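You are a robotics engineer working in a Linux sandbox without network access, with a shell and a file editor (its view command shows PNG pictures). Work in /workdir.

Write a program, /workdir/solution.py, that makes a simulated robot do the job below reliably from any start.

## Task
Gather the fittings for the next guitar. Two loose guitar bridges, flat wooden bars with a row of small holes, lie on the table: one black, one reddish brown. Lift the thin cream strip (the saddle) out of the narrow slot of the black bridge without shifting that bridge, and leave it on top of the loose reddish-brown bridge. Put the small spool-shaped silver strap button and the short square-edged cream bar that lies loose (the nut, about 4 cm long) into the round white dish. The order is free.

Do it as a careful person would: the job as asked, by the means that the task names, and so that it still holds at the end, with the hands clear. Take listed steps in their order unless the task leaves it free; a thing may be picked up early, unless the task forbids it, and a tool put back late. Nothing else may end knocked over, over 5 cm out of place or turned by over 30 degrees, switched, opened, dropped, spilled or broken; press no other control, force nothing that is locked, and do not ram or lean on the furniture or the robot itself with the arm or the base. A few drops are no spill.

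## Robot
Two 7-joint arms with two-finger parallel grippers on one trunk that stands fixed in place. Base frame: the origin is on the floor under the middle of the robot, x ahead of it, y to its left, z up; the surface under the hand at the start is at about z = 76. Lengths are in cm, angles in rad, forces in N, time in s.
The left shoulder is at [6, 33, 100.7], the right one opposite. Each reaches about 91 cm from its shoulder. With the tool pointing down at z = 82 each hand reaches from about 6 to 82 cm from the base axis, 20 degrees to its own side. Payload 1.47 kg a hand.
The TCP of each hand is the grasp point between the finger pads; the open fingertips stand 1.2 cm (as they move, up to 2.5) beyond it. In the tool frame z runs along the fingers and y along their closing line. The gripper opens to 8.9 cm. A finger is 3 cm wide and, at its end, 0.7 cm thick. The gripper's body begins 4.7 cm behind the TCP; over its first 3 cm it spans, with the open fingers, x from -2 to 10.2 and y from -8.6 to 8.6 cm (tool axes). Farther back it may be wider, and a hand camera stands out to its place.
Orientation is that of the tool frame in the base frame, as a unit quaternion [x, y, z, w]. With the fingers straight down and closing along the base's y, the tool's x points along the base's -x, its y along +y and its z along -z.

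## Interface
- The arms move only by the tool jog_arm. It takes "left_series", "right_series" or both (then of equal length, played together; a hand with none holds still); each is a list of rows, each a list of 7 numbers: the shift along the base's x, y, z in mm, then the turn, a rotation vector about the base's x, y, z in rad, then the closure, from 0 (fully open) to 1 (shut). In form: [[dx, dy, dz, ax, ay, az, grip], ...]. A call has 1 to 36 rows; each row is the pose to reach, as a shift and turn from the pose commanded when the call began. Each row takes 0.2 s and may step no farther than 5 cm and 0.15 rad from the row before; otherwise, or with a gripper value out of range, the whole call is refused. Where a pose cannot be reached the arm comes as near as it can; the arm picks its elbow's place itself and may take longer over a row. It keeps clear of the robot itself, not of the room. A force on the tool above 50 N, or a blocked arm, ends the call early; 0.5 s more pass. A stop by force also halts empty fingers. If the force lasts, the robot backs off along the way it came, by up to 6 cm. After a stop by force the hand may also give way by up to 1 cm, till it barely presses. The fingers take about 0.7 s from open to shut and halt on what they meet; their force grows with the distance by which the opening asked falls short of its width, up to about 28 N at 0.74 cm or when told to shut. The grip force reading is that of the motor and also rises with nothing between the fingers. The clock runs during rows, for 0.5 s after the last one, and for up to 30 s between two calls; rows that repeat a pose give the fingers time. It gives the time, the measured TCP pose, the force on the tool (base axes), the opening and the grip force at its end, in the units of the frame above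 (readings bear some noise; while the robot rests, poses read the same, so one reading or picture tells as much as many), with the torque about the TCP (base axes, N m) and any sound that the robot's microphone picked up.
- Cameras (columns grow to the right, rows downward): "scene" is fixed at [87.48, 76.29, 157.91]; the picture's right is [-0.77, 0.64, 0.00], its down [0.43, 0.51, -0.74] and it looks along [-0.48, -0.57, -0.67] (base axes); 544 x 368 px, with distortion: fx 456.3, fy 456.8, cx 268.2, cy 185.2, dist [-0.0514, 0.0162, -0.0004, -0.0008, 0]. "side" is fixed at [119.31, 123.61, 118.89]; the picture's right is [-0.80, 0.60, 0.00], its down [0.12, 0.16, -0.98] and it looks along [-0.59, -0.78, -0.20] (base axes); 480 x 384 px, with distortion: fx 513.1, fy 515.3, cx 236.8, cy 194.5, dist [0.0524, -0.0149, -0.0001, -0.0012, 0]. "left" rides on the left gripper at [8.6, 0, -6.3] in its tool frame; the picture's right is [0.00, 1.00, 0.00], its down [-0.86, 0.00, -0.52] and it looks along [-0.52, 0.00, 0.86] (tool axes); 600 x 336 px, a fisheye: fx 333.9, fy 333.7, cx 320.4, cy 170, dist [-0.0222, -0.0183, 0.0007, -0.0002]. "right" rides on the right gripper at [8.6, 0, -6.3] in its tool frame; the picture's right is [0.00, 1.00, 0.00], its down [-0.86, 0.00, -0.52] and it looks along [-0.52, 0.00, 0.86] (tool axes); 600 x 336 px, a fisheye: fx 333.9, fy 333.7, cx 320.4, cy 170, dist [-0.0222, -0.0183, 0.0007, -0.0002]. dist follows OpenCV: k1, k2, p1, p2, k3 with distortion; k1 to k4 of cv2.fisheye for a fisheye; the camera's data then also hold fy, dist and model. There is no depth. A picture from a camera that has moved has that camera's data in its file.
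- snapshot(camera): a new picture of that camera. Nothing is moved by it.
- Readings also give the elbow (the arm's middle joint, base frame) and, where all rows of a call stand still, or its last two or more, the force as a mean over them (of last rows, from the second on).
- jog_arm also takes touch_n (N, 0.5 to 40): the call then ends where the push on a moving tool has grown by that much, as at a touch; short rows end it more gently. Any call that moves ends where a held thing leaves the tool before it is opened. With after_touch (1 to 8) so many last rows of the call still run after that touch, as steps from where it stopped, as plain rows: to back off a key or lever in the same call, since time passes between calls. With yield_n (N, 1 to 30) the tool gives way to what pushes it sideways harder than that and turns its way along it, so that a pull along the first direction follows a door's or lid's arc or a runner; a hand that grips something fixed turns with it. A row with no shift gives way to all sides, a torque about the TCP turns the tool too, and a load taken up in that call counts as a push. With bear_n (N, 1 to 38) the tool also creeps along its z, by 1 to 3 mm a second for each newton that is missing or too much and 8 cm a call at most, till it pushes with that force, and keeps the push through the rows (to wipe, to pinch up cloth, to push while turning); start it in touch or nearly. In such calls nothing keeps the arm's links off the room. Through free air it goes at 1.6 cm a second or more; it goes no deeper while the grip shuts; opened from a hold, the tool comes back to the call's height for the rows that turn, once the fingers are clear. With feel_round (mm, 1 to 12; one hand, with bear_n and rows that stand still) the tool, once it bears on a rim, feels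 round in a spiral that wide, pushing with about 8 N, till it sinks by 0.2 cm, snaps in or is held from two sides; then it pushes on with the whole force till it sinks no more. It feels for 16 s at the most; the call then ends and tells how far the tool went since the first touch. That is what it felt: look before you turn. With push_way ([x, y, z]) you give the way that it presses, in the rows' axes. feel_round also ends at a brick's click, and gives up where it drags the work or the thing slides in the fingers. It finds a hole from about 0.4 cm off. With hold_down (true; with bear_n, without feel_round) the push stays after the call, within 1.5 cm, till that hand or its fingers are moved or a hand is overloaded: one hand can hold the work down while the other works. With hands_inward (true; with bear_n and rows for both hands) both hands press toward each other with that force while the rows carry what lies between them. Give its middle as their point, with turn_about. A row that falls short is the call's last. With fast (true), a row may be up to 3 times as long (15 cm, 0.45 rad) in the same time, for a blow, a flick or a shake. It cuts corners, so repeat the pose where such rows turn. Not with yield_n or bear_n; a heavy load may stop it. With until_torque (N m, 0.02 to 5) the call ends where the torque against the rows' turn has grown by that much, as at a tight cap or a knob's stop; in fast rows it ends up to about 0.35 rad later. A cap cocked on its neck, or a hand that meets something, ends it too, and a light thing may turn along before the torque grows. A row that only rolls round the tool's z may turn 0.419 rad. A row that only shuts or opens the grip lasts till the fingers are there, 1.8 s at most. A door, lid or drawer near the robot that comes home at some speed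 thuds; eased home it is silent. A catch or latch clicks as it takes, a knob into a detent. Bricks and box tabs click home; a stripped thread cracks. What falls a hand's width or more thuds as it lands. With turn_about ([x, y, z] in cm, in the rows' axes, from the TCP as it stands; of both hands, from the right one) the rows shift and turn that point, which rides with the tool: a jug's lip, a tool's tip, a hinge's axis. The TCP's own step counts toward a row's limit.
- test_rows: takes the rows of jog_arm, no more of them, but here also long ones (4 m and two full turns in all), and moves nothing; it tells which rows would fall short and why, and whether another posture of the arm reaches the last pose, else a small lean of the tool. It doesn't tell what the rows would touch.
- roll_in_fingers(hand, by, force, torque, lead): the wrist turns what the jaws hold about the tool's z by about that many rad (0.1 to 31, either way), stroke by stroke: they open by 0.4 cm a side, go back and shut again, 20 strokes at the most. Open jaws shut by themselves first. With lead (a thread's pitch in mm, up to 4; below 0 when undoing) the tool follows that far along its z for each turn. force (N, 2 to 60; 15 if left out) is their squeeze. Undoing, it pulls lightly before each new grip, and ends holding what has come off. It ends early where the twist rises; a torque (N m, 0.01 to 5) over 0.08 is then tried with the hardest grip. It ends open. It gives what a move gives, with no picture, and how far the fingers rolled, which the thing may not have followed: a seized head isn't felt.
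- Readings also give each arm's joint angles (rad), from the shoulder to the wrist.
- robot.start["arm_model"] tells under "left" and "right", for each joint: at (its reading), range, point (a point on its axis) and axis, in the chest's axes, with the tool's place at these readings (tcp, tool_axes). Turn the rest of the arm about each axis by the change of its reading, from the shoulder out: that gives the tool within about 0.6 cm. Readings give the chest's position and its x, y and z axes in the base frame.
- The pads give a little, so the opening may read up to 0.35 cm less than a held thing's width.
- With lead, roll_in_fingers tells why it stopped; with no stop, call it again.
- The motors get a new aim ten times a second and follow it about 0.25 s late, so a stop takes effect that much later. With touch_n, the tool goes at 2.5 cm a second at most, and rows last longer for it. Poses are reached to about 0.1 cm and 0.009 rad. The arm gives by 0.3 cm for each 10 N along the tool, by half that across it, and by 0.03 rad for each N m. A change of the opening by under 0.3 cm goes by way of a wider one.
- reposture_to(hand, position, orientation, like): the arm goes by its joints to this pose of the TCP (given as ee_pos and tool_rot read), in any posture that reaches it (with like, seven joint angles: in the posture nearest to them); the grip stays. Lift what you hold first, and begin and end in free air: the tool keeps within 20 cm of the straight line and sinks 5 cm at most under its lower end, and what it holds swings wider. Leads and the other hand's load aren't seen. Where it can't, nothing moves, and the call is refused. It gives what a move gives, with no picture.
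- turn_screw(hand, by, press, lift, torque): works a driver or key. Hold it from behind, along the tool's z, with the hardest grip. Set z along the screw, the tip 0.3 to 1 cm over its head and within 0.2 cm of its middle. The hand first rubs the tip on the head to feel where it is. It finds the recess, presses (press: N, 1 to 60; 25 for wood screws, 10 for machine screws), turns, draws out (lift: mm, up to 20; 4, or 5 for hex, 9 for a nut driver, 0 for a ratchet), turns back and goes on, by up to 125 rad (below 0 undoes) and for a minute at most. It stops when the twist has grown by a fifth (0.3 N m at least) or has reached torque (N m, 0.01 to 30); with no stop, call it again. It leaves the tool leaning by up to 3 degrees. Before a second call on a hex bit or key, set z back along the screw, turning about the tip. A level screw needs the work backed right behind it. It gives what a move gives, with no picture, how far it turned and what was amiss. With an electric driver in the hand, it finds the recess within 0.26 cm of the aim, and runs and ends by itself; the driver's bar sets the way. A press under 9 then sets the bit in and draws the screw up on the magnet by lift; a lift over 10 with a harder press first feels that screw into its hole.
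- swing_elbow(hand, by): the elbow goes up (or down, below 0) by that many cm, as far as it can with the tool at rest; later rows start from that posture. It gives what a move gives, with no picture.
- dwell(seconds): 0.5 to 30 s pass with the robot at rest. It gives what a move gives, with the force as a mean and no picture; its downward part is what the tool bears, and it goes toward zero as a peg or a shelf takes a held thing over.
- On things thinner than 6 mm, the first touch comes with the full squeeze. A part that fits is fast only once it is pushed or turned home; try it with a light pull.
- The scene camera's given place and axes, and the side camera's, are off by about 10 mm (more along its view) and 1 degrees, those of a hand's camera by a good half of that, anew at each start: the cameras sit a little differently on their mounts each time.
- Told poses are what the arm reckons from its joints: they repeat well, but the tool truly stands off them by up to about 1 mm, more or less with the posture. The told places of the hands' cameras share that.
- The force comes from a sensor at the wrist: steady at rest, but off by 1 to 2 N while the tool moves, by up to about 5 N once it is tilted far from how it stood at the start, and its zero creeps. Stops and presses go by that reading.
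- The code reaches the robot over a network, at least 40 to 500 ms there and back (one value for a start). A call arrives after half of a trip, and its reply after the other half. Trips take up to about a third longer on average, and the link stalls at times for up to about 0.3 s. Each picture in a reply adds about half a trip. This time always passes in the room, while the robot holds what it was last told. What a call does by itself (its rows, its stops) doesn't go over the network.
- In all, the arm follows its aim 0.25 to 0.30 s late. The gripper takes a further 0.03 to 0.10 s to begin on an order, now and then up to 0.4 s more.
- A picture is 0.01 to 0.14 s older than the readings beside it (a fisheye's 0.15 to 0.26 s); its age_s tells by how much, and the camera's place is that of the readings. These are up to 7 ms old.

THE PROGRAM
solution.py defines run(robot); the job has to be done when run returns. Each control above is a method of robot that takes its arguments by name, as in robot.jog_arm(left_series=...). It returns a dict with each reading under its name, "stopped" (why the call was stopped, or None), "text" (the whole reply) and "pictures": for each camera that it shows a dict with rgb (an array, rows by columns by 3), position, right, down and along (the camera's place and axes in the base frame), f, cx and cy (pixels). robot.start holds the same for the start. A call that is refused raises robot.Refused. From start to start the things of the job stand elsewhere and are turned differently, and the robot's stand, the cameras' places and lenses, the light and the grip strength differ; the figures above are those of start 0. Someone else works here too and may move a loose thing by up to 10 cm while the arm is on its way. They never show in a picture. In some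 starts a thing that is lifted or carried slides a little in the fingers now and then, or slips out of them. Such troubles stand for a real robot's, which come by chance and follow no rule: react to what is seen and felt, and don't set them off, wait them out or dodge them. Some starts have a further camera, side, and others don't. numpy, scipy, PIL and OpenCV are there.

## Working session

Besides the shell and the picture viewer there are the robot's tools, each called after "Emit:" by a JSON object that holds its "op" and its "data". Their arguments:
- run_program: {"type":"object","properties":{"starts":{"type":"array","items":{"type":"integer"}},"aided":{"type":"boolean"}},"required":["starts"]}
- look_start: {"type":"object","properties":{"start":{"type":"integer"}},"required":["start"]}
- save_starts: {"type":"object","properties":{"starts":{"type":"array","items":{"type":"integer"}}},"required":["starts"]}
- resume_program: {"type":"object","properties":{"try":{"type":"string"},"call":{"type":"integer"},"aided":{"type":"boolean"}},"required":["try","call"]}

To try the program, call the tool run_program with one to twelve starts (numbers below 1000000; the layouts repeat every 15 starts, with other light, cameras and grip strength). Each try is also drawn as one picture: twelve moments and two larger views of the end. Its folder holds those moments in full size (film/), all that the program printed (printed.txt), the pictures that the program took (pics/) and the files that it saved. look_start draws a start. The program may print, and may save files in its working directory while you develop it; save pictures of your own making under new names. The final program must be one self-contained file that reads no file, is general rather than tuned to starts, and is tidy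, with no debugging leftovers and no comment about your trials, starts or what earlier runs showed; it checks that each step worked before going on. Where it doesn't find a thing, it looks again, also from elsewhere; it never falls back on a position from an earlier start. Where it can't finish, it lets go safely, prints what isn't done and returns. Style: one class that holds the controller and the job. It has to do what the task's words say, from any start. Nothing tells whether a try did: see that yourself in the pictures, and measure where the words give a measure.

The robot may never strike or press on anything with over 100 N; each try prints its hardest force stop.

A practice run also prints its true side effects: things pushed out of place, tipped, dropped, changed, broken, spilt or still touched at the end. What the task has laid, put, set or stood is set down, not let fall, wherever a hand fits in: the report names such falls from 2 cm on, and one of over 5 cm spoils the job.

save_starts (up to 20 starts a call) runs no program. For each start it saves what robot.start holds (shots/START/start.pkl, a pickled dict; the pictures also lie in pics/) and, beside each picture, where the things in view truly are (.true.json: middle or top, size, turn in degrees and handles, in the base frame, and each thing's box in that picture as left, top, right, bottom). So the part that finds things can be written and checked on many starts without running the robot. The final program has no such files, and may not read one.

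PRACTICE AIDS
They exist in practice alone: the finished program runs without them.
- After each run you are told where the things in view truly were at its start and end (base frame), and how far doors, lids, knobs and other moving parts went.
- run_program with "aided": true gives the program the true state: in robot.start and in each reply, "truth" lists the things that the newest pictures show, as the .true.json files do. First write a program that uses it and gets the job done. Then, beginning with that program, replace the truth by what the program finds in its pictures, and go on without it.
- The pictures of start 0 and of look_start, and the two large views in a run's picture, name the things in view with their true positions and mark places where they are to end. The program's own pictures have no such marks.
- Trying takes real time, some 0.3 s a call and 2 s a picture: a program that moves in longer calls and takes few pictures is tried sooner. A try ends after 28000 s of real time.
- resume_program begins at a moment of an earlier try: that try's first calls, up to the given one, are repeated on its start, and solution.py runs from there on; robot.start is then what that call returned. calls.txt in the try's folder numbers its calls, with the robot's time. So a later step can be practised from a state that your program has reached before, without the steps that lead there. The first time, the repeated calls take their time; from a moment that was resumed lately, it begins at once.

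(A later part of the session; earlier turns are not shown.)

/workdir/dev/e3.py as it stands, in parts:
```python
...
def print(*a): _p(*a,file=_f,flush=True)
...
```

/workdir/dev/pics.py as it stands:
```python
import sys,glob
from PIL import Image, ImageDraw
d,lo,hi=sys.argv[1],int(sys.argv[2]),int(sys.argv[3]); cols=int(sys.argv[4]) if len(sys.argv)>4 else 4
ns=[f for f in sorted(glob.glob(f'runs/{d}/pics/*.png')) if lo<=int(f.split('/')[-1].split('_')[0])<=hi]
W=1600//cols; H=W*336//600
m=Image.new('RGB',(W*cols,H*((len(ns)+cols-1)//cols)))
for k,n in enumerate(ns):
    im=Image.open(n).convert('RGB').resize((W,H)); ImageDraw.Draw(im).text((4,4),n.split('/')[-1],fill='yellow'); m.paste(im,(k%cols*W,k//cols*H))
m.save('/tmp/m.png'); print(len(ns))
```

Emit:
{"op": "run_program", "data": {"starts": [21005,34506,48007,61508,75009,88510,102011,115512,129013,142514,156000,169501], "aided": false}}

```text
start 21005: the program ran to its end; ended at 208 s after 120 calls; force stops 0; side effects: none; picture: runs/023_start21005/film.png
truly, at the start (base frame, cm): bone saddle middle [69.2, 15.3, 77.1], turned -33.0 degrees; rosewood bridge middle [43.2, -2.6, 76.4], turned -109.0 degrees; strap button middle [30.1, -14.7, 76.7], turned 167.0 degrees; glue dish middle [42.1, -25.6, 77.7], turned 15.0 degrees; bone nut middle [55.3, -33.2, 76.3], turned 29.0 degrees; ebony bridge middle [68.9, 14.7, 76.7], turned -33.0 degrees; notebook cover middle [64.0, 57.9, 77.0], turned to -0.0 degrees (shut 0.0, open 170.0); black notebook middle [64.0, 57.9, 76.5], turned 8.0 degrees
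truly, at the end (base frame, cm): bone saddle middle [43.3, -2.4, 77.3], turned -109.0 degrees; rosewood bridge middle [43.2, -2.6, 76.4], turned -109.0 degrees; strap button middle [42.1, -25.4, 77.5], turned -139.0 degrees; glue dish middle [42.2, -25.7, 77.7], turned 14.0 degrees; bone nut middle [42.9, -26.5, 77.1], turned 35.0 degrees; ebony bridge middle [68.9, 14.8, 76.7], turned -33.0 degrees; notebook cover middle [64.0, 57.9, 77.0], turned to -0.0 degrees (shut 0.0, open 170.0); glue brush middle [63.5, -54.0, 76.8], turned 92.0 degrees; black notebook middle [64.0, 57.9, 76.5], turned 8.0 degrees; moisture meter key middle [66.6, -75.4, 78.2], slid to -0.0 (shut 0.0, open 0.2); moisture meter middle [67.1, -73.5, 77.1], turned 75.0 degrees; beeswax block middle [77.0, -69.0, 77.0], turned 60.0 degrees; felt buffing block middle [77.0, -79.0, 77.5], turned 20.0 degrees
truly, parts that move: notebook cover turns from 0 (shut) to 170 (open) degrees: -0 at the start, -0 to -0 on the way, -0 at the end; moisture meter key slides from 0 (shut) to 2 (open) mm: -0 at the start, -0 to -0 on the way, -0 at the end
All three fittings are in place.

start 34506: the program ran to its end; ended at 182 s after 119 calls; force stops 0; side effects: none; picture: runs/023_start34506/film.png
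truly, at the start (base frame, cm): bone saddle middle [74.2, 20.3, 77.1], turned -33.0 degrees; rosewood bridge middle [48.6, 5.7, 76.4], turned -80.0 degrees; strap button middle [41.5, 8.6, 76.7], turned 95.0 degrees; glue dish middle [57.8, -12.1, 77.7], turned -139.0 degrees; bone nut middle [40.0, -8.7, 76.3], turned -31.0 degrees; ebony bridge middle [73.9, 19.7, 76.7], turned -33.0 degrees; notebook cover middle [69.0, 62.9, 77.0], turned to -0.0 degrees (shut 0.0, open 170.0); black notebook middle [69.0, 62.9, 76.5], turned 8.0 degrees
truly, at the end (base frame, cm): bone saddle middle [48.7, 5.8, 77.3], turned -80.0 degrees; rosewood bridge middle [48.6, 5.7, 76.4], turned -80.0 degrees; strap button middle [58.2, -11.9, 77.5], turned 137.0 degrees; glue dish middle [57.9, -12.1, 77.7], turned -138.0 degrees; bone nut middle [57.4, -12.7, 77.1], turned -42.0 degrees; ebony bridge middle [73.9, 19.8, 76.7], turned -33.0 degrees; notebook cover middle [69.0, 62.9, 77.0], turned to -0.0 degrees (shut 0.0, open 170.0); black notebook middle [69.0, 62.9, 76.5], turned 8.0 degrees; moisture meter key middle [71.6, -70.4, 78.2], slid to -0.0 (shut 0.0, open 0.2); glue brush middle [68.5, -49.0, 76.8], turned 92.0 degrees; moisture meter middle [72.1, -68.5, 77.1], turned 75.0 degrees; beeswax block middle [82.0, -64.0, 77.0], turned 60.0 degrees; felt buffing block middle [82.0, -74.0, 77.5], turned 20.0 degrees
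truly, parts that move: notebook cover turns from 0 (shut) to 170 (open) degrees: -0 at the start, -0 to -0 on the way, -0 at the end; moisture meter key slides from 0 (shut) to 2 (open) mm: -0 at the start, -0 to -0 on the way, -0 at the end
All three fittings are in place.

start 48007: the program ran to its end; ended at 202 s after 120 calls; force stops 0; side effects: none; picture: runs/023_start48007/film.png
truly, at the start (base frame, cm): bone saddle middle [69.2, 15.3, 77.1], turned -33.0 degrees; rosewood bridge middle [47.4, 3.6, 76.4], turned -2.0 degrees; strap button middle [50.0, -6.5, 76.7], turned -28.0 degrees; glue dish middle [58.4, -34.0, 77.7], turned -20.0 degrees; bone nut middle [42.9, -7.7, 76.3], turned -142.0 degrees; ebony bridge middle [68.9, 14.7, 76.7], turned -33.0 degrees; paper note middle [64.8, 3.3, 76.2], its own corners [[62.8, -2.1, 76.0], [69.9, 0.8, 76.1], [66.7, 8.6, 76.3], [59.6, 5.8, 76.0]], 100% lying open; pebble middle [70.1, 4.7, 76.9], turned 50.0 degrees; bridge pin middle [74.0, 4.7, 76.6], turned 25.0 degrees; pebble middle [76.8, 6.9, 76.9], turned 0.0 degrees
truly, at the end (base frame, cm): bone saddle middle [47.8, 3.7, 77.3], turned 179.0 degrees; rosewood bridge middle [47.4, 3.6, 76.4], turned -2.0 degrees; strap button middle [58.4, -33.7, 77.5], turned 4.0 degrees; glue dish middle [58.4, -34.0, 77.7], turned -20.0 degrees; bone nut middle [58.5, -34.9, 77.1], turned -175.0 degrees; ebony bridge middle [68.9, 14.8, 76.7], turned -33.0 degrees; notebook cover middle [64.0, 57.9, 77.0], turned to -0.0 degrees (shut 0.0, open 170.0); black notebook middle [64.0, 57.9, 76.5], turned 8.0 degrees; glue brush middle [63.5, -54.0, 76.8], turned 92.0 degrees; moisture meter key middle [66.6, -75.4, 78.2],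 slid to -0.0 (shut 0.0, open 0.2); moisture meter middle [67.1, -73.5, 77.1], turned 75.0 degrees; beeswax block middle [77.0, -69.0, 77.0], turned 60.0 degrees; felt buffing block middle [77.0, -79.0, 77.5], turned 20.0 degrees
truly, parts that move: notebook cover turns from 0 (shut) to 170 (open) degrees: -0 at the start, -0 to -0 on the way, -0 at the end; moisture meter key slides from 0 (shut) to 2 (open) mm: -0 at the start, -0 to -0 on the way, -0 at the end
All three fittings are in place.

start 61508: the program ran to its end; ended at 176 s after 121 calls; force stops 0; side effects: none; picture: runs/023_start61508/film.png
truly, at the start (base frame, cm): bone saddle middle [69.2, 15.3, 77.1], turned -33.0 degrees; rosewood bridge middle [52.8, -16.6, 76.4], turned -159.0 degrees; strap button middle [45.4, -24.1, 76.7], turned -143.0 degrees; glue dish middle [53.0, -28.5, 77.7], turned -87.0 degrees; bone nut middle [50.1, -6.5, 76.3], turned 41.0 degrees; ebony bridge middle [68.9, 14.7, 76.7], turned -33.0 degrees; notebook cover middle [64.0, 57.9, 77.0], turned to -0.0 degrees (shut 0.0, open 170.0); black notebook middle [64.0, 57.9, 76.5], turned 8.0 degrees
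truly, at the end (base frame, cm): bone saddle middle [52.8, -16.5, 77.3], turned -159.0 degrees; rosewood bridge middle [52.8, -16.6, 76.4], turned -159.0 degrees; strap button middle [53.3, -28.7, 77.5], turned -165.0 degrees; glue dish middle [53.1, -28.7, 77.7], turned -88.0 degrees; bone nut middle [53.4, -30.0, 77.1], turned 12.0 degrees; ebony bridge middle [68.8, 14.7, 76.7], turned -33.0 degrees; notebook cover middle [64.0, 57.9, 77.0], turned to -0.0 degrees (shut 0.0, open 170.0); black notebook middle [64.0, 57.9, 76.5], turned 8.0 degrees; glue brush middle [63.5, -54.0, 76.8], turned 92.0 degrees; moisture meter key middle [66.6, -75.4, 78.2], slid to -0.0 (shut 0.0, open 0.2); moisture meter middle [67.1, -73.5, 77.1], turned 75.0 degrees; beeswax block middle [77.0, -69.0, 77.0], turned 60.0 degrees; felt buffing block middle [77.0, -79.0, 77.5], turned 20.0 degrees
truly, parts that move: notebook cover turns from 0 (shut) to 170 (open) degrees: -0 at the start, -0 to -0 on the way, -0 at the end; moisture meter key slides from 0 (shut) to 2 (open) mm: -0 at the start, -0 to -0 on the way, -0 at the end
All three fittings are in place.

start 75009: the program ran to its end; ended at 183 s after 120 calls; force stops 0; side effects: none; picture: runs/023_start75009/film.png
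truly, at the start (base frame, cm): bone saddle middle [74.2, 20.3, 77.1], turned -33.0 degrees; rosewood bridge middle [48.1, -2.6, 76.4], turned -9.0 degrees; strap button middle [50.3, -15.8, 76.7], turned 26.0 degrees; glue dish middle [46.4, -25.3, 77.7], turned 23.0 degrees; bone nut middle [33.5, -16.9, 76.3], turned 78.0 degrees; ebony bridge middle [73.9, 19.7, 76.7], turned -33.0 degrees; notebook cover middle [69.0, 62.9, 77.0], turned to -0.0 degrees (shut 0.0, open 170.0); black notebook middle [69.0, 62.9, 76.5], turned 8.0 degrees
truly, at the end (base frame, cm): bone saddle middle [48.5, -2.6, 77.3], turned 171.0 degrees; rosewood bridge middle [48.1, -2.6, 76.4], turned -9.0 degrees; strap button middle [46.0, -24.8, 77.5], turned 60.0 degrees; glue dish middle [46.4, -25.3, 77.7], turned 23.0 degrees; bone nut middle [47.2, -25.6, 77.1], turned 59.0 degrees; ebony bridge middle [73.9, 19.8, 76.7], turned -33.0 degrees; notebook cover middle [69.0, 62.9, 77.0], turned to -0.0 degrees (shut 0.0, open 170.0); black notebook middle [69.0, 62.9, 76.5], turned 8.0 degrees; moisture meter key middle [71.6, -70.4, 78.2], slid to -0.0 (shut 0.0, open 0.2); moisture meter middle [72.1, -68.5, 77.1], turned 75.0 degrees; glue brush middle [68.5, -49.0, 76.8], turned 92.0 degrees; beeswax block middle [82.0, -64.0, 77.0], turned 60.0 degrees; felt buffing block middle [82.0, -74.0, 77.5], turned 20.0 degrees
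truly, parts that move: notebook cover turns from 0 (shut) to 170 (open) degrees: -0 at the start, -0 to -0 on the way, -0 at the end; moisture meter key slides from 0 (shut) to 2 (open) mm: -0 at the start, -0 to -0 on the way, -0 at the end
All three fittings are in place.

start 88510: the program ran to its end; ended at 199 s after 120 calls; force stops 0; side effects: none; picture: runs/023_start88510/film.png
truly, at the start (base frame, cm): bone saddle middle [69.2, 10.3, 77.1], turned -33.0 degrees; rosewood bridge middle [43.7, -2.9, 76.4], turned -17.0 degrees; strap button middle [40.9, -29.3, 76.7], turned -110.0 degrees; glue dish middle [50.2, -23.6, 77.7], turned -57.0 degrees; bone nut middle [41.6, -15.7, 76.3], turned -158.0 degrees; ebony bridge middle [68.9, 9.7, 76.7], turned -33.0 degrees; notebook cover middle [64.0, 52.9, 77.0], turned to -0.0 degrees (shut 0.0, open 170.0); black notebook middle [64.0, 52.9, 76.5], turned 8.0 degrees
truly, at the end (base frame, cm): bone saddle middle [44.0, -3.0, 77.3], turned 163.0 degrees; rosewood bridge middle [43.7, -2.9, 76.4], turned -16.0 degrees; strap button middle [50.5, -23.3, 77.5], turned -172.0 degrees; glue dish middle [50.3, -23.6, 77.7], turned -57.0 degrees; bone nut middle [50.5, -24.7, 77.1], turned -171.0 degrees; ebony bridge middle [68.9, 9.7, 76.7], turned -33.0 degrees; glue brush middle [63.5, -59.0, 76.8], turned 92.0 degrees; notebook cover middle [64.0, 52.9, 77.0], turned to -0.0 degrees (shut 0.0, open 170.0); black notebook middle [64.0, 52.9, 76.5], turned 8.0 degrees; moisture meter key middle [66.6, -80.4, 78.2], slid to -0.0 (shut 0.0, open 0.2); moisture meter middle [67.1, -78.5, 77.1], turned 75.0 degrees; beeswax block middle [77.0, -74.0, 77.0], turned 60.0 degrees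; felt buffing block middle [77.0, -84.0, 77.5], turned 20.0 degrees
truly, parts that move: notebook cover turns from 0 (shut) to 170 (open) degrees: -0 at the start, -0 to -0 on the way, -0 at the end; moisture meter key slides from 0 (shut) to 2 (open) mm: -0 at the start, -0 to -0 on the way, -0 at the end
All three fittings are in place.

start 102011: the program ran to its end; ended at 246 s after 161 calls; force stops 0; side effects: none; picture: runs/023_start102011/film.png
truly, at the start (base frame, cm): bone saddle middle [69.2, 20.3, 77.1], turned -33.0 degrees; rosewood bridge middle [50.1, -5.7, 76.4], turned -62.0 degrees; strap button middle [30.2, -6.8, 76.7], turned -118.0 degrees; glue dish middle [43.7, -25.1, 77.7], turned 75.0 degrees; bone nut middle [48.4, -33.5, 76.3], turned -11.0 degrees; ebony bridge middle [68.9, 19.7, 76.7], turned -33.0 degrees; notebook cover middle [64.0, 62.9, 77.0], turned to -0.0 degrees (shut 0.0, open 170.0); black notebook middle [64.0, 62.9, 76.5], turned 8.0 degrees
truly, at the end (base frame, cm): bone saddle middle [50.0, -5.6, 77.0], turned 118.0 degrees; rosewood bridge middle [49.9, -5.7, 76.4], turned -62.0 degrees; strap button middle [43.9, -24.5, 77.5], turned -177.0 degrees; glue dish middle [43.7, -24.9, 77.7], turned 76.0 degrees; bone nut middle [44.0, -26.1, 77.1], turned 8.0 degrees; ebony bridge middle [68.8, 19.7, 76.7], turned -34.0 degrees; notebook cover middle [64.0, 62.9, 77.0], turned to -0.0 degrees (shut 0.0, open 170.0); black notebook middle [64.0, 62.9, 76.5], turned 8.0 degrees; moisture meter key middle [66.6, -70.4, 78.2], slid to -0.0 (shut 0.0, open 0.2); moisture meter middle [67.1, -68.5, 77.1], turned 75.0 degrees; glue brush middle [63.5, -49.0, 76.8], turned 92.0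 degrees; beeswax block middle [77.0, -64.0, 77.0], turned 60.0 degrees; felt buffing block middle [77.0, -74.0, 77.5], turned 20.0 degrees
truly, parts that move: notebook cover turns from 0 (shut) to 170 (open) degrees: -0 at the start, -0 to -0 on the way, -0 at the end; moisture meter key slides from 0 (shut) to 2 (open) mm: -0 at the start, -0 to -0 on the way, -0 at the end
saddle: it slipped out of the fingers; trying again
saddle: the fingers did not close on it; trying again
All three fittings are in place.

start 115512: the program ran to its end; ended at 245 s after 123 calls; force stops 0; side effects: none; picture: runs/023_start115512/film.png
truly, at the start (base frame, cm): bone saddle middle [69.2, 10.3, 77.1], turned -33.0 degrees; rosewood bridge middle [31.6, -6.6, 76.4], turned -76.0 degrees; strap button middle [46.6, -11.0, 76.7], turned -128.0 degrees; glue dish middle [54.4, -28.5, 77.7], turned -68.0 degrees; bone nut middle [34.4, -37.7, 76.3], turned -53.0 degrees; ebony bridge middle [68.9, 9.7, 76.7], turned -33.0 degrees; paper note middle [64.8, -1.7, 76.2], its own corners [[62.8, -7.1, 76.0], [69.9, -4.2, 76.1], [66.7, 3.6, 76.3], [59.6, 0.8, 76.0]], 100% lying open; pebble middle [70.1, -0.3, 76.9], turned 50.0 degrees; bridge pin middle [74.0, -0.3, 76.6], turned 25.0 degrees
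truly, at the end (base frame, cm): bone saddle middle [31.5, -6.9, 77.3], turned 105.0 degrees; rosewood bridge middle [31.6, -6.6, 76.4], turned -76.0 degrees; strap button middle [54.7, -28.1, 77.5], turned 143.0 degrees; glue dish middle [54.5, -28.4, 77.7], turned -67.0 degrees; bone nut middle [54.0, -29.2, 77.1], turned -32.0 degrees; ebony bridge middle [68.9, 9.7, 76.7], turned -33.0 degrees; glue brush middle [63.5, -59.0, 76.8], turned 92.0 degrees; notebook cover middle [64.0, 52.9, 77.0], turned to -0.0 degrees (shut 0.0, open 170.0); black notebook middle [64.0, 52.9, 76.5], turned 8.0 degrees; moisture meter key middle [66.6, -80.4, 78.2], slid to -0.0 (shut 0.0, open 0.2); moisture meter middle [67.1, -78.5, 77.1], turned 75.0 degrees; beeswax block middle [77.0, -74.0, 77.0], turned 60.0 degrees; felt buffing block middle [77.0, -84.0, 77.5], turned 20.0 degrees
truly, parts that move: notebook cover turns from 0 (shut) to 170 (open) degrees: -0 at the start, -0 to -0 on the way, -0 at the end; moisture meter key slides from 0 (shut) to 2 (open) mm: -0 at the start, -0 to -0 on the way, -0 at the end
All three fittings are in place.

start 129013: the program ran to its end; ended at 290 s after 147 calls; force stops 0; side effects: none; picture: runs/023_start129013/film.png
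truly, at the start (base frame, cm): bone saddle middle [69.2, 20.3, 77.1], turned -33.0 degrees; rosewood bridge middle [43.8, 1.5, 76.4], turned -2.0 degrees; strap button middle [28.4, 1.9, 76.7], turned -21.0 degrees; glue dish middle [53.1, -31.2, 77.7], turned 159.0 degrees; bone nut middle [38.0, -5.6, 76.3], turned 167.0 degrees; ebony bridge middle [68.9, 19.7, 76.7], turned -33.0 degrees; paper note middle [64.8, 8.3, 76.2], its own corners [[62.8, 2.9, 76.0], [69.9, 5.8, 76.1], [66.7, 13.6, 76.3], [59.6, 10.8, 76.0]], 100% lying open; pebble middle [70.1, 9.7, 76.9], turned 50.0 degrees; bridge pin middle [74.0, 9.7, 76.6], turned 25.0 degrees; pebble middle [76.8, 11.9, 76.9], turned 0.0 degrees; glue brush middle [63.5, -49.0, 76.8], turned 92.0 degrees
truly, at the end (base frame, cm): bone saddle middle [43.8, 1.6, 77.3], turned 179.0 degrees; rosewood bridge middle [43.8, 1.5, 76.4], turned -2.0 degrees; strap button middle [53.1, -31.2, 77.5], turned -49.0 degrees; glue dish middle [52.9, -31.3, 77.7], turned 159.0 degrees; bone nut middle [52.3, -32.1, 77.1], turned 130.0 degrees; ebony bridge middle [68.8, 19.7, 76.7], turned -34.0 degrees; notebook cover middle [64.0, 62.9, 77.0], turned to -0.0 degrees (shut 0.0, open 170.0); black notebook middle [64.0, 62.9, 76.5], turned 8.0 degrees; moisture meter key middle [66.6, -70.4, 78.2], slid to -0.0 (shut 0.0, open 0.2); moisture meter middle [67.1, -68.5, 77.1], turned 75.0 degrees; glue brush middle [63.5, -49.0, 76.8], turned 92.0 degrees; beeswax block middle [77.0, -64.0, 77.0], turned 60.0 degrees; felt buffing block middle [77.0, -74.0, 77.5], turned 20.0 degrees
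truly, parts that move: notebook cover turns from 0 (shut) to 170 (open) degrees: -0 at the start, -0 to -0 on the way, -0 at the end; moisture meter key slides from 0 (shut) to 2 (open) mm: -0 at the start, -0 to -0 on the way, -0 at the end
All three fittings are in place.

start 142514: the program ran to its end; ended at 220 s after 119 calls; force stops 0; side effects: none; picture: runs/023_start142514/film.png
truly, at the start (base frame, cm): bone saddle middle [69.2, 15.3, 77.1], turned -33.0 degrees; rosewood bridge middle [53.3, -20.2, 76.4], turned -146.0 degrees; strap button middle [45.5, -0.6, 76.7], turned -109.0 degrees; glue dish middle [30.5, -24.9, 77.7], turned 55.0 degrees; bone nut middle [40.3, -30.1, 76.3], turned -110.0 degrees; ebony bridge middle [68.9, 14.7, 76.7], turned -33.0 degrees; notebook cover middle [64.0, 57.9, 77.0], turned to -0.0 degrees (shut 0.0, open 170.0); black notebook middle [64.0, 57.9, 76.5], turned 8.0 degrees
truly, at the end (base frame, cm): bone saddle middle [53.3, -20.2, 77.3], turned -146.0 degrees; rosewood bridge middle [53.3, -20.2, 76.4], turned -146.0 degrees; strap button middle [30.2, -24.9, 77.5], turned -95.0 degrees; glue dish middle [30.5, -24.9, 77.7], turned 55.0 degrees; bone nut middle [31.4, -25.0, 77.1], turned -96.0 degrees; ebony bridge middle [68.8, 14.7, 76.7], turned -33.0 degrees; notebook cover middle [64.0, 57.9, 77.0], turned to -0.0 degrees (shut 0.0, open 170.0); black notebook middle [64.0, 57.9, 76.5], turned 8.0 degrees; glue brush middle [63.5, -54.0, 76.8], turned 92.0 degrees; moisture meter key middle [66.6, -75.4, 78.2], slid to -0.0 (shut 0.0, open 0.2); moisture meter middle [67.1, -73.5, 77.1], turned 75.0 degrees; beeswax block middle [77.0, -69.0, 77.0], turned 60.0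 degrees; felt buffing block middle [77.0, -79.0, 77.5], turned 20.0 degrees
truly, parts that move: notebook cover turns from 0 (shut) to 170 (open) degrees: -0 at the start, -0 to -0 on the way, -0 at the end; moisture meter key slides from 0 (shut) to 2 (open) mm: -0 at the start, -0 to -0 on the way, -0 at the end
All three fittings are in place.

start 156000: the program ran to its end; ended at 651 s after 318 calls; force stops 0; side effects: none; picture: runs/023_start156000/film.png
truly, at the start (base frame, cm): bone saddle middle [74.2, 20.3, 77.1], turned -33.0 degrees; rosewood bridge middle [52.4, -10.7, 76.4], turned 109.0 degrees; strap button middle [35.8, 1.4, 76.7], turned 110.0 degrees; glue dish middle [63.2, -6.0, 77.7], turned 69.0 degrees; bone nut middle [43.5, -24.6, 76.3], turned -98.0 degrees; ebony bridge middle [73.9, 19.7, 76.7], turned -33.0 degrees; notebook cover middle [69.0, 62.9, 77.0], turned to -0.0 degrees (shut 0.0, open 170.0); black notebook middle [69.0, 62.9, 76.5], turned 8.0 degrees
truly, at the end (base frame, cm): bone saddle middle [67.0, 9.2, 76.2], turned -61.0 degrees; rosewood bridge middle [52.4, -10.7, 76.4], turned 109.0 degrees; strap button middle [62.6, -6.2, 77.5], turned 94.0 degrees; glue dish middle [63.2, -6.0, 77.7], turned 69.0 degrees; bone nut middle [64.3, -6.1, 77.1], turned -87.0 degrees; ebony bridge middle [73.9, 19.7, 76.7], turned -33.0 degrees; notebook cover middle [69.0, 62.9, 77.0], turned to -0.0 degrees (shut 0.0, open 170.0); black notebook middle [69.0, 62.9, 76.5], turned 8.0 degrees; moisture meter key middle [71.6, -70.4, 78.2], slid to -0.0 (shut 0.0, open 0.2); moisture meter middle [72.1, -68.5, 77.1], turned 75.0 degrees; glue brush middle [68.5, -49.0, 76.8], turned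 92.0 degrees; beeswax block middle [82.0, -64.0, 77.0], turned 60.0 degrees; felt buffing block middle [82.0, -74.0, 77.5], turned 20.0 degrees
truly, parts that move: notebook cover turns from 0 (shut) to 170 (open) degrees: -0 at the start, -0 to -0 on the way, -0 at the end; moisture meter key slides from 0 (shut) to 2 (open) mm: -0 at the start, -0 to -0 on the way, -0 at the end
saddle: it slipped out of the fingers; trying again
saddle: the fingers did not close on it; trying again
saddle: the fingers did not close on it; trying again
saddle: the fingers did not close on it; trying again
saddle: the fingers did not close on it; trying again
saddle: the saddle was not found
Not done: the saddle is not on the rosewood bridge

start 169501: the program ran to its end; ended at 212 s after 120 calls; force stops 0; side effects: none; picture: runs/023_start169501/film.png
truly, at the start (base frame, cm): bone saddle middle [69.2, 10.3, 77.1], turned -33.0 degrees; rosewood bridge middle [35.8, -19.1, 76.4], turned -112.0 degrees; strap button middle [38.4, -2.6, 76.7], turned 70.0 degrees; glue dish middle [46.1, -25.8, 77.7], turned 178.0 degrees; bone nut middle [32.1, -0.5, 76.3], turned 138.0 degrees; ebony bridge middle [68.9, 9.7, 76.7], turned -33.0 degrees; notebook cover middle [64.0, 52.9, 77.0], turned to -0.0 degrees (shut 0.0, open 170.0); black notebook middle [64.0, 52.9, 76.5], turned 8.0 degrees; paper note middle [64.8, -1.7, 76.2], its own corners [[62.8, -7.1, 76.0], [69.9, -4.2, 76.1], [66.7, 3.6, 76.3], [59.6, 0.8, 76.0]], 100% lying open
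truly, at the end (base frame, cm): bone saddle middle [36.0, -18.9, 77.3], turned -113.0 degrees; rosewood bridge middle [35.8, -19.1, 76.4], turned -112.0 degrees; strap button middle [46.6, -25.6, 77.5], turned 96.0 degrees; glue dish middle [46.1, -25.8, 77.7], turned 178.0 degrees; bone nut middle [45.5, -26.0, 77.1], turned 96.0 degrees; ebony bridge middle [68.9, 9.8, 76.7], turned -34.0 degrees; glue brush middle [63.5, -59.0, 76.8], turned 92.0 degrees; notebook cover middle [64.0, 52.9, 77.0], turned to -0.0 degrees (shut 0.0, open 170.0); black notebook middle [64.0, 52.9, 76.5], turned 8.0 degrees; moisture meter key middle [66.6, -80.4, 78.2], slid to -0.0 (shut 0.0, open 0.2); moisture meter middle [67.1, -78.5, 77.1], turned 75.0 degrees; beeswax block middle [77.0, -74.0, 77.0], turned 60.0 degrees; felt buffing block middle [77.0, -84.0, 77.5], turned 20.0 degrees
truly, parts that move: notebook cover turns from 0 (shut) to 170 (open) degrees: -0 at the start, -0 to -0 on the way, -0 at the end; moisture meter key slides from 0 (shut) to 2 (open) mm: -0 at the start, -0 to -0 on the way, -0 at the end
All three fittings are in place.
```

```bash
cd /workdir; ls runs/023_start156000/pics | grep png | tr '\n' ' ' | sed 's/.png//g' | cut -c200-900; python dev/pics.py 023_start156000 108 225 4
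```

```text
_left 100_left 104_left 108_left 116_left 123_left 127_left 132_left 136_left 146_left 149_left 153_left 156_left 165_left 168_left 172_left 181_left 184_left 187_left 196_left 199_left 204_left 207_left 212_left 215_left 219_left 224_left 227_left 230_left 234_left 237_left 240_left 244_left 247_left 250_left 254_left 262_right 268_left 272_left 275_left 281_right 285_right 288_right 291_right 297_left 303_right 311_left 314_left 319_left 323_left 330_right 334_right 337_right 340_right 348_left 352_left 358_right 362_right 
24
```

View /tmp/m.png

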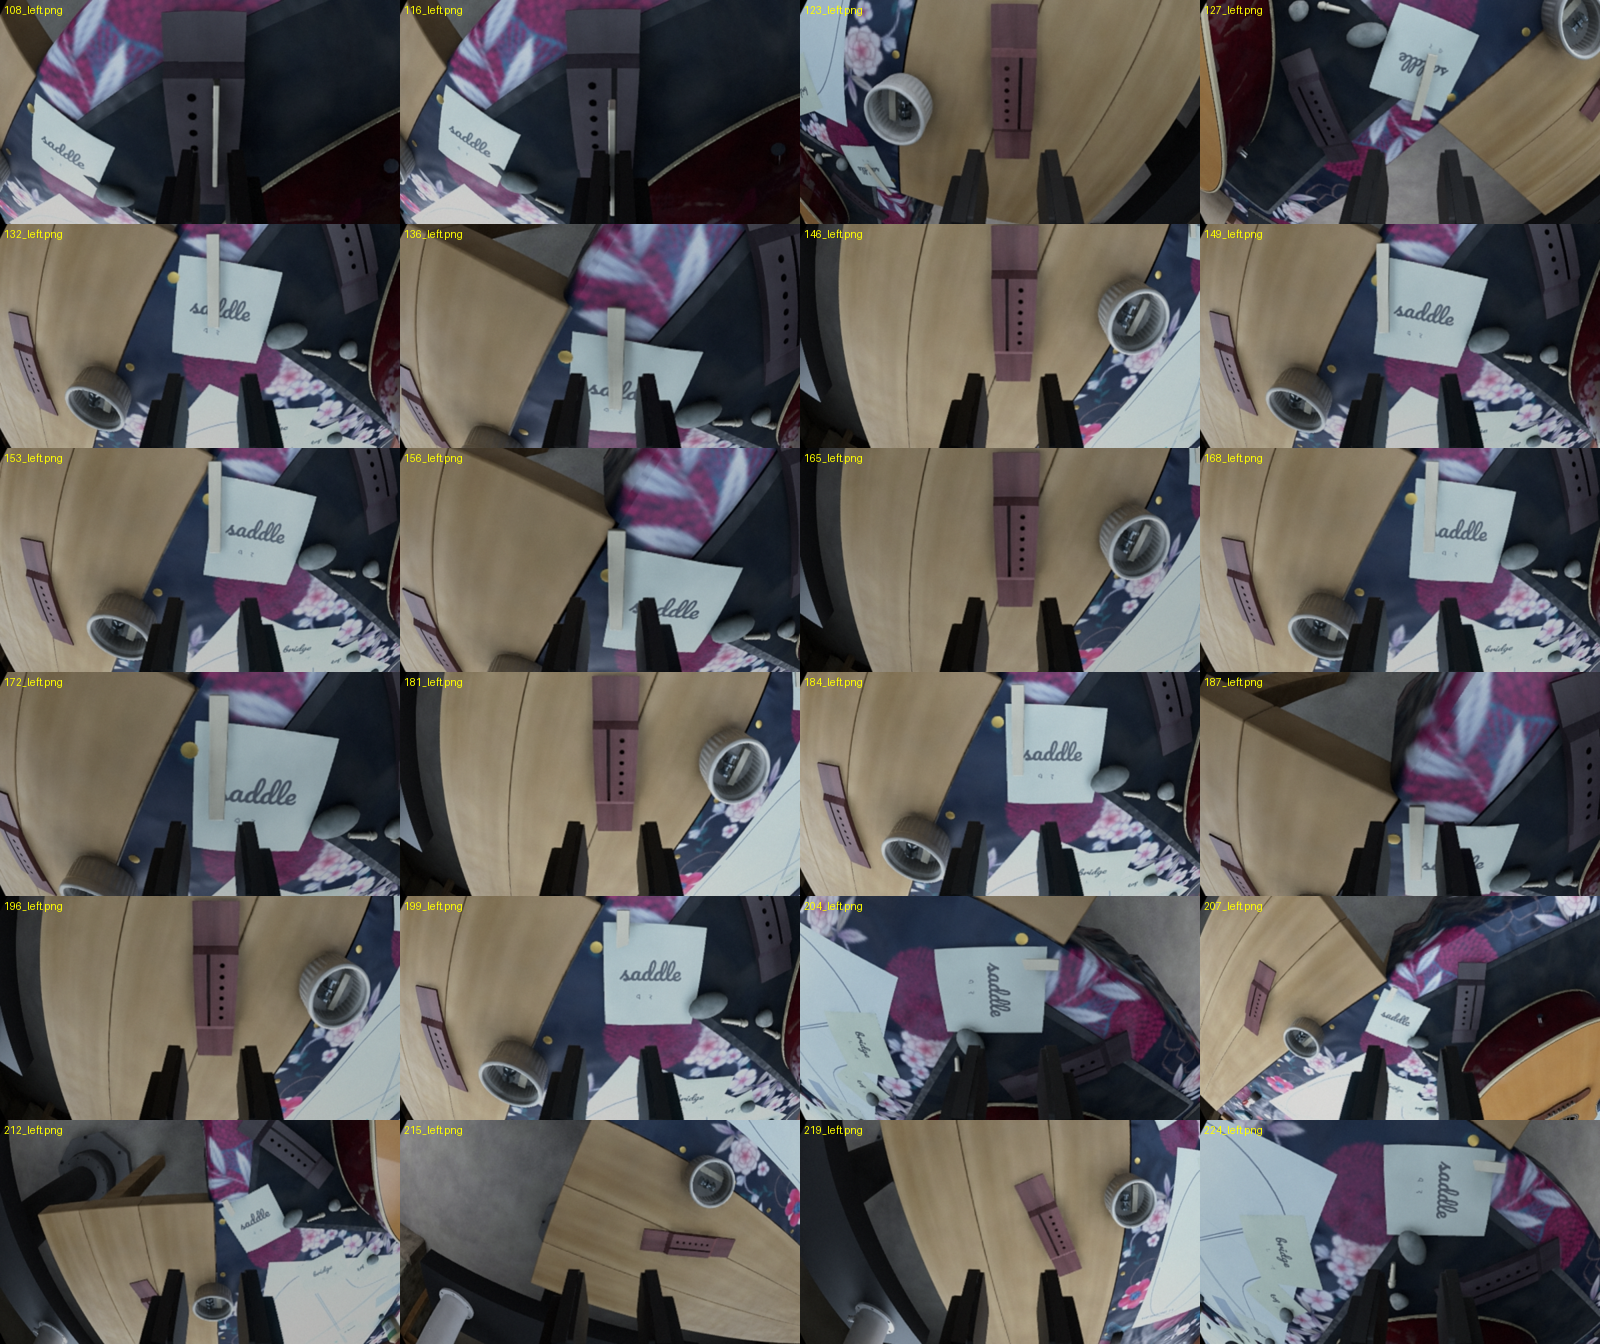

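```bash
cd /workdir; cat dev/x_flat.py; ls -d runs/014*; for d in runs/014*; do echo $d; tail -n 12 $d/printed.txt | cut -c1-200; done; sed -n '92,124p' runs/023_start156000/calls.txt | tr '\n' ';'
```

```text
class Dev(Dev):
    def run(self):
        h='left'; self.take_hand(h)
        self.locate('saddle'); self.pick(h,'saddle')
        slot=self.known['ebony'].xy; spot=slot+(-5.5,-11.5)
        rng=np.random.default_rng(int(self.robot.start['pictures']['right']['f']*100))
        V=[(0.02,0),(-0.07,0),(0.02,0.55),(-0.07,0.55)]; k0=rng.integers(4); have=True
        for k in range(14):
            if have:
                self.held=None
                xy=spot+rng.uniform(-1.5,1.5,2)
                self.glide(h,np.r_[xy,82.5,self.aim[h][3]+wrap(-0.9-rng.uniform(0,0.8)-self.aim[h][3])],speed=1.5)
                self.set_opening(h,2.3,wait=True)
            self.glide(h,np.r_[self.aim[h][:2],90,self.aim[h][3]]); self.look(h)
            t=self.T['bone saddle']; c=np.array(t['centre']); a=np.radians(t['yaw'])
            if distance(c,spot)>9 or c[2]>76.7: dbg('GONE',c); break
            yaw=self.aim[h][3]+wrap(-1.3+wrap(a+1.3,np.pi)-self.aim[h][3])
            gap,width=V[(k+k0)%4]
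            self.set_opening(h,2.3); self.glide(h,np.r_[c[:2],80.5,yaw])
            e=TABLE+fingertip(2.3); z=self.feel_down(h,e)
            if z is None or z>e+0.5:
                dbg('HIGH',z); self.rise(h,82.5); have=False; continue
            self.jog(h,[self.aim[h]+(0,0,gap,0)])
            self.set_opening(h,width,wait=True); w1=self.opening(h)
            try:
                if w1>0.2 and (width==0 or w1>0.65):
                    self.rise(h,self.aim[h][2]+0.8,speed=0.2); self.set_opening(h,0,wait=True)
                else: self.set_opening(h,2.3,wait=True)
                self.rise(h,82.5)
            except RuntimeError as x: dbg(x)
            have=0.15<self.opening(h)<1.2
            dbg('RESULT',gap,width,'tilt',t['tilt'],'z',c[2],'off %.2f'%(z-e),'w1',w1,'w2',self.opening(h),have)
runs/014_start32
runs/014_start33
runs/014_start42
runs/014_start47
runs/014_start32
runs/014_start33
runs/014_start42
runs/014_start47
92 154.7 s jog_arm;93 156.0 s jog_arm;94 156.2 s snapshot;95 156.6 s test_rows;96 160.0 s jog_arm;97 160.2 s test_rows;98 168.2 s jog_arm;99 169.5 s jog_arm;100 169.7 s snapshot;101 172.0 s jog_arm;102 174.2 s reposture_to;103 175.7 s jog_arm;104 175.9 s snapshot;105 177.7 s test_rows;106 185.7 s jog_arm;107 186.8 s jog_arm;108 187.0 s snapshot;109 188.8 s test_rows;110 190.4 s jog_arm;111 190.5 s snapshot;112 191.9 s jog_arm;113 195.4 s jog_arm;114 196.6 s jog_arm;115 197.6 s jog_arm;116 198.9 s jog_arm;117 200.2 s jog_arm;118 200.4 s test_rows;119 204.4 s jog_arm;120 204.6 s snapshot;121 205.3 s test_rows;122 208.8 s jog_arm;123 209.0 s snapshot;124 211.0 s test_rows;
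```

```bash
cd /workdir; grep -h -E "RESULT|GONE|HIGH" runs/014*/dev.txt | cut -c1-90; cat runs/023_start156000/pics/136_left.json | cut -c1-140
```

```text
RESULT 0.02 0 tilt 0 z 76.7 off 0.35 w1 0.28 w2 0.28 True
RESULT -0.07 0 tilt 3 z 76.7 off 0.33 w1 0.28 w2 0.28 True
RESULT 0.02 0.55 tilt 95 z 76.3 off 0.35 w1 0.6 w2 2.28 False
RESULT -0.07 0.55 tilt 95 z 76.2 off 0.34 w1 0.52 w2 2.28 False
RESULT 0.02 0 tilt 75 z 76.3 off 0.34 w1 0.0 w2 2.28 False
RESULT -0.07 0 tilt 81 z 76.2 off 0.34 w1 0.0 w2 2.28 False
RESULT 0.02 0.55 tilt 90 z 76.1 off 0.34 w1 0.6 w2 2.28 False
RESULT -0.07 0.55 tilt 90 z 76.1 off 0.35 w1 0.36 w2 2.24 False
RESULT 0.02 0 tilt 90 z 76.1 off 0.37 w1 0.0 w2 2.28 False
RESULT -0.07 0 tilt 90 z 76.1 off 0.37 w1 0.0 w2 2.28 False
RESULT 0.02 0.55 tilt 90 z 76.1 off 0.34 w1 0.56 w2 2.24 False
RESULT -0.07 0.55 tilt 90 z 76.1 off 0.34 w1 0.56 w2 2.28 False
RESULT 0.02 0 tilt 90 z 76.1 off 0.36 w1 0.0 w2 2.28 False
RESULT -0.07 0 tilt 90 z 76.1 off 0.33 w1 0.0 w2 2.32 False
RESULT 0.02 0 tilt 91 z 76.4 off 0.36 w1 0.0 w2 2.27 False
RESULT -0.07 0 tilt 90 z 76.4 off 0.36 w1 0.0 w2 2.27 False
RESULT 0.02 0.55 tilt 89 z 76.4 off 0.35 w1 0.51 w2 2.3 False
RESULT -0.07 0.55 tilt 90 z 76.4 off 0.36 w1 0.45 w2 2.24 False
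RESULT 0.02 0 tilt 90 z 76.4 off 0.38 w1 0.0 w2 2.27 False
HIGH 79.26
HIGH 79.24
HIGH 79.23
HIGH 79.2
HIGH 79.16
HIGH 79.15
HIGH 79.15
HIGH 79.1
RESULT -0.07 0 tilt 90 z 76.4 off 0.35 w1 0.0 w2 2.27 False
RESULT 0.02 0 tilt 0 z 76.7 off 0.33 w1 0.28 w2 0.28 True
RESULT -0.07 0 tilt 2 z 76.7 off 0.30 w1 0.28 w2 0.28 True
RESULT 0.02 0.55 tilt 93 z 76.2 off 0.30 w1 0.6 w2 2.28 False
RESULT -0.07 0.55 tilt 93 z 76.2 off 0.30 w1 0.56 w2 2.28 False
RESULT 0.02 0 tilt 94 z 76.2 off 0.30 w1 0.0 w2 2.28 False
RESULT -0.07 0 tilt 94 z 76.2 off 0.29 w1 0.0 w2 2.28 False
RESULT 0.02 0.55 tilt 100 z 76.3 off 0.31 w1 0.88 w2 0.88 True
RESULT -0.07 0.55 tilt 92 z 76.4 off 0.30 w1 0.52 w2 2.32 False
HIGH 79.05
HIGH 79.05
HIGH 79.05
HIGH 79.05
HIGH 79.04
HIGH 79.05
RESULT 0.02 0 tilt 91 z 76.4 off 0.31 w1 0.0 w2 2.27 False
RESULT -0.07 0 tilt 90 z 76.4 off 0.30 w1 0.0 w2 2.27 False
RESULT 0.02 0.55 tilt 90 z 76.4 off 0.31 w1 0.51 w2 2.3 False
RESULT -0.07 0.55 tilt 90 z 76.4 off 0.29 w1 0.58 w2 2.27 False
RESULT 0.02 0 tilt 90 z 76.4 off 0.30 w1 0.0 w2 2.27 False
HIGH 79.42
RESULT 0.02 0.55 tilt 90 z 76.4 off 0.42 w1 0.61 w2 2.27 False
HIGH 79.86
HIGH 79.81
HIGH 79.75
RESULT 0.02 0.55 tilt 90 z 76.4 off 0.43 w1 0.51 w2 2.27 False
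HIGH 79.83
RESULT 0.02 0 tilt 90 z 76.4 off 0.44 w1 0.0 w2 2.27 False
HIGH 79.94
{"position": [62.91, 17.57, 87.76], "right": [0.8527, 0.5225, -0.0002], "down": [0.4469, -0.7293, 0.5181], "along": [0.2706, -0.4418, -0.855
```

```bash
cd /workdir; cp solution.py dev/main_v4.py; cat > dev/x_note.py <<'E'
import numpy as np
from scipy.spatial.transform import Rotation
np.set_printoptions(precision=2,suppress=True)
def tip(o): return np.sqrt(5.5**2-(o/2-0.88)**2)-2.98
def wrap(a,p=2*np.pi): return (a+p/2)%p-p/2
class X:
    def __init__(s,r):
        s.r=r; s.st=r.snapshot(camera='left'); s.T={}; s.note(s.st); s.aim=s.meas(); s.c=1-2.5/8.9
    def note(s,r):
        for t in r.get('truth',[]):
            if t['name']=='bone saddle': s.T['s']=t
            if t['name']=='paper note' and abs(t['centre'][0]-67)<8: s.T['n']=t
    def meas(s):
        R=Rotation.from_quat(s.st['left_tool_rot']).as_matrix(); return np.r_[s.st['left_ee_pos'],np.arctan2(-R[1,0],-R[0,0])]
    def jog(s,P,**k):
        d=(np.array(P)-s.aim)*(10,10,10,1)
        s.st=s.r.jog_arm(left_series=[[a,b,c,0,0,y,s.c] for a,b,c,y in d.tolist()],**k); s.note(s.st)
        s.aim=np.array(P[-1],float)
        if s.st['stopped'] or 'bear_n' in k: s.aim[2]=s.meas()[2]
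    def go(s,p,v=2.0,**k):
        p=np.array(p,float); n=int(max(2,np.linalg.norm(p[:3]-s.aim[:3])/v,abs(p[3]-s.aim[3])/0.1)+1)
        s.jog([s.aim+(p-s.aim)*(i+1)/n for i in range(n)],**k)
    def dz(s,d,v=1.0,**k): s.go(s.aim+(0,0,d,0),v,**k)
    def open(s,w,**k): s.c=float(np.clip(1-w/8.9,0,1)); s.jog([s.aim],**k)
    def say(s,tag,look=False):
        if look: s.note(s.r.snapshot(camera='left'))
        t,n=s.T['s'],s.T.get('n'); w=s.st['left_width']
        print(tag,'tipz %.2f'%(s.meas()[2]-tip(w)-76),'w',w,'Fz',s.st['left_ft_force'][2],'| saddle',t['centre'],t['yaw'],t['tilt'],'note',n and n['centre'])
    def over(s,w,shift=0,turn=0,aside=0):
        t=s.T['s']; a=np.radians(t['yaw']); yaw=s.aim[3]+wrap(a+turn-s.aim[3],np.pi); u=np.array([np.cos(yaw),np.sin(yaw)])
        s.c=1-w/8.9; s.go(np.r_[np.array(t['centre'][:2])+shift*u+aside*np.array([-u[1],u[0]]),78+tip(w),yaw])
    def touch(s,f=2.5,w=None): s.go(np.r_[s.aim[:2],75.3+tip(w or s.st['left_width']),s.aim[3]],0.1,touch_n=f)
def run(robot):
    x=X(robot); x.say('start')
#BODY
E
mk(){ python - "$1" <<'E'
import sys
open('solution.py','w').write(open('dev/x_note.py').read().replace('#BODY','\n'.join('    '+l for l in sys.argv[1].split('\n'))))
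E
}; declare -f mk > dev/mk.sh
mk "x.over(1.5); x.touch(); x.jog([x.aim]*2); x.say('touch')
for k in range(3):
    x.dz(-0.15); x.jog([x.aim]*2); x.say('press')
x.open(0); x.say('shut',1); x.dz(1,0.2); x.dz(3); x.say('lifted',1)"
```

```text
(no output)
```

Emit:
{"op": "resume_program", "data": {"try": "023_start156000", "call": 108, "aided": true}}

```text
start 156000: the program crashed; ended at 187 s after 1 calls; force stops 0; side effects: none; picture: runs/024_start156000/film.png
truly, at the start (base frame, cm): bone saddle middle [74.2, 20.3, 77.1], turned -33.0 degrees; rosewood bridge middle [52.4, -10.7, 76.4], turned 109.0 degrees; strap button middle [35.8, 1.4, 76.7], turned 110.0 degrees; glue dish middle [63.2, -6.0, 77.7], turned 69.0 degrees; bone nut middle [43.5, -24.6, 76.3], turned -98.0 degrees; ebony bridge middle [73.9, 19.7, 76.7], turned -33.0 degrees; notebook cover middle [69.0, 62.9, 77.0], turned to -0.0 degrees (shut 0.0, open 170.0); black notebook middle [69.0, 62.9, 76.5], turned 8.0 degrees
truly, at the end (base frame, cm): bone saddle middle [67.7, 10.2, 76.3], turned -59.0 degrees; rosewood bridge middle [52.4, -10.7, 76.4], turned 109.0 degrees; strap button middle [62.6, -6.2, 77.5], turned 94.0 degrees; glue dish middle [63.2, -6.0, 77.7], turned 69.0 degrees; bone nut middle [64.3, -6.1, 77.1], turned -87.0 degrees; ebony bridge middle [73.9, 19.7, 76.7], turned -33.0 degrees; paper note middle [69.7, 8.3, 76.2], its own corners [[67.9, 2.9, 76.0], [74.9, 5.8, 76.2], [71.6, 13.6, 76.3], [64.6, 10.8, 76.0]], 100% lying open; pebble middle [75.1, 9.7, 76.9], turned 50.0 degrees; bridge pin middle [79.0, 9.7, 76.6], turned 25.0 degrees; pebble middle [81.8, 11.9, 76.9], turned 0.0 degrees; bridge pin middle [84.8,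 11.2, 76.6], turned 12.0 degrees; paper note middle [84.0, -2.0, 76.1], its own corners [[81.9, -8.2, 76.0], [90.3, -3.7, 76.1], [86.1, 4.2, 76.0], [77.7, -0.2, 76.1]], 100% lying open; paper note middle [93.4, -1.7, 76.1], its own corners [[95.0, -6.9, 76.0], [98.5, -0.2, 76.0], [91.8, 3.4, 76.0], [88.3, -3.3, 76.0]], 100% lying open; pebble middle [94.8, 0.6, 76.8], turned 10.0 degrees; moisture meter key middle [71.6, -70.4, 78.2], slid to -0.0 (shut 0.0, open 0.2); moisture meter middle [72.1, -68.5, 77.1], turned 75.0 degrees
truly, parts that move: notebook cover turns from 0 (shut) to 170 (open) degrees: -0 at the start, -0 to -0 on the way, -0 at the end; moisture meter key slides from 0 (shut) to 2 (open) mm: -0 at the start, -0 to -0 on the way, -0 at the end
Traceback (most recent call last):
  File "solution.py", line 34, in run
    x=X(robot); x.say('start')
  File "solution.py", line 8, in __init__
    s.r=r; s.st=r.snapshot(camera='left'); s.T={}; s.note(s.st); s.aim=s.meas(); s.c=1-2.5/8.9
                                                                       ~~~~~~^^
  File "solution.py", line 14, in meas
    R=Rotation.from_quat(s.st['left_tool_rot']).as_matrix(); return np.r_[s.st['left_ee_pos'],np.arctan2(-R[1,0],-R[0,0])]
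                         ~~~~^^^^^^^^^^^^^^^^^
KeyError: 'left_tool_rot'
```

```bash
cd /workdir; sed -i "s/s.st=r.snapshot(camera='left'); s.T={}; s.note(s.st);/s.T={}; s.note(r.snapshot(camera='left')); s.st=r.dwell(seconds=0.5);/" dev/x_note.py; . dev/mk.sh
mk "x.over(1.5); x.touch(); x.jog([x.aim]*2); x.say('touch')
for k in range(3):
    x.dz(-0.15); x.jog([x.aim]*2); x.say('press')
x.open(0); x.say('shut',1); x.dz(1,0.2); x.dz(3); x.say('lifted',1)"
```

```text
(no output)
```

Emit:
{"op": "resume_program", "data": {"try": "023_start156000", "call": 108, "aided": true}}

```text
start 156000: the program ran to its end; ended at 209 s after 16 calls; force stops 0; side effects: none; picture: runs/025_start156000/film.png
truly, at the start (base frame, cm): bone saddle middle [74.2, 20.3, 77.1], turned -33.0 degrees; rosewood bridge middle [52.4, -10.7, 76.4], turned 109.0 degrees; strap button middle [35.8, 1.4, 76.7], turned 110.0 degrees; glue dish middle [63.2, -6.0, 77.7], turned 69.0 degrees; bone nut middle [43.5, -24.6, 76.3], turned -98.0 degrees; ebony bridge middle [73.9, 19.7, 76.7], turned -33.0 degrees; notebook cover middle [69.0, 62.9, 77.0], turned to -0.0 degrees (shut 0.0, open 170.0); black notebook middle [69.0, 62.9, 76.5], turned 8.0 degrees
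truly, at the end (base frame, cm): bone saddle middle [67.4, 10.0, 76.3], turned -59.0 degrees; rosewood bridge middle [52.4, -10.7, 76.4], turned 109.0 degrees; strap button middle [62.6, -6.2, 77.5], turned 94.0 degrees; glue dish middle [63.2, -6.0, 77.7], turned 69.0 degrees; bone nut middle [64.3, -6.1, 77.1], turned -87.0 degrees; ebony bridge middle [73.9, 19.7, 76.7], turned -33.0 degrees; paper note middle [69.7, 8.2, 76.2], its own corners [[67.8, 2.8, 76.0], [74.8, 5.8, 76.1], [71.6, 13.6, 76.3], [64.6, 10.7, 76.0]], 100% lying open; pebble middle [75.1, 9.7, 76.9], turned 50.0 degrees; bridge pin middle [79.0, 9.7, 76.6], turned 25.0 degrees; pebble middle [81.8, 11.9, 76.9], turned 0.0 degrees; bridge pin middle [84.8, 11.2, 76.6], turned 12.0 degrees; paper note middle [84.0, -2.0, 76.1], its own corners [[81.9, -8.2, 76.0], [90.3, -3.7, 76.1], [86.1, 4.2, 76.0], [77.7, -0.2, 76.1]], 100% lying open; paper note middle [93.4, -1.7, 76.1], its own corners [[95.0, -6.9, 76.0], [98.5, -0.2, 76.0], [91.8, 3.4, 76.0], [88.3, -3.3, 76.0]], 100% lying open; pebble middle [94.8, 0.6, 76.8], turned 10.0 degrees; moisture meter key middle [71.6, -70.4, 78.2], slid to -0.0 (shut 0.0, open 0.2); moisture meter middle [72.1, -68.5, 77.1], turned 75.0 degrees
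truly, parts that move: notebook cover turns from 0 (shut) to 170 (open) degrees: -0 at the start, -0 to -0 on the way, -0 at the end; moisture meter key slides from 0 (shut) to 2 (open) mm: -0 at the start, -0 to -0 on the way, -0 at the end
start tipz 8.31 w 2.49 Fz 0.0 | saddle [67.7, 10.2, 76.3] -59.0 84 note [69.7, 8.3, 76.2]
touch tipz 0.31 w 1.47 Fz 0.6 | saddle [67.8, 10.2, 76.4] -59.0 90 note [69.8, 8.3, 76.2]
press tipz 0.31 w 1.47 Fz 2.5 | saddle [67.8, 10.2, 76.4] -59.0 90 note [69.8, 8.3, 76.2]
press tipz 0.30 w 1.47 Fz 5.6 | saddle [67.8, 10.2, 76.4] -59.0 90 note [69.8, 8.3, 76.2]
press tipz 0.30 w 1.53 Fz 6.9 | saddle [67.8, 10.2, 76.4] -59.0 90 note [69.8, 8.2, 76.2]
shut tipz 0.41 w 0.0 Fz 7.2 | saddle [67.5, 10.0, 76.3] -59.0 79 note [69.7, 8.2, 76.2]
lifted tipz 3.97 w 0.0 Fz 0.2 | saddle [67.4, 10.0, 76.3] -59.0 82 note [69.7, 8.2, 76.2]
```

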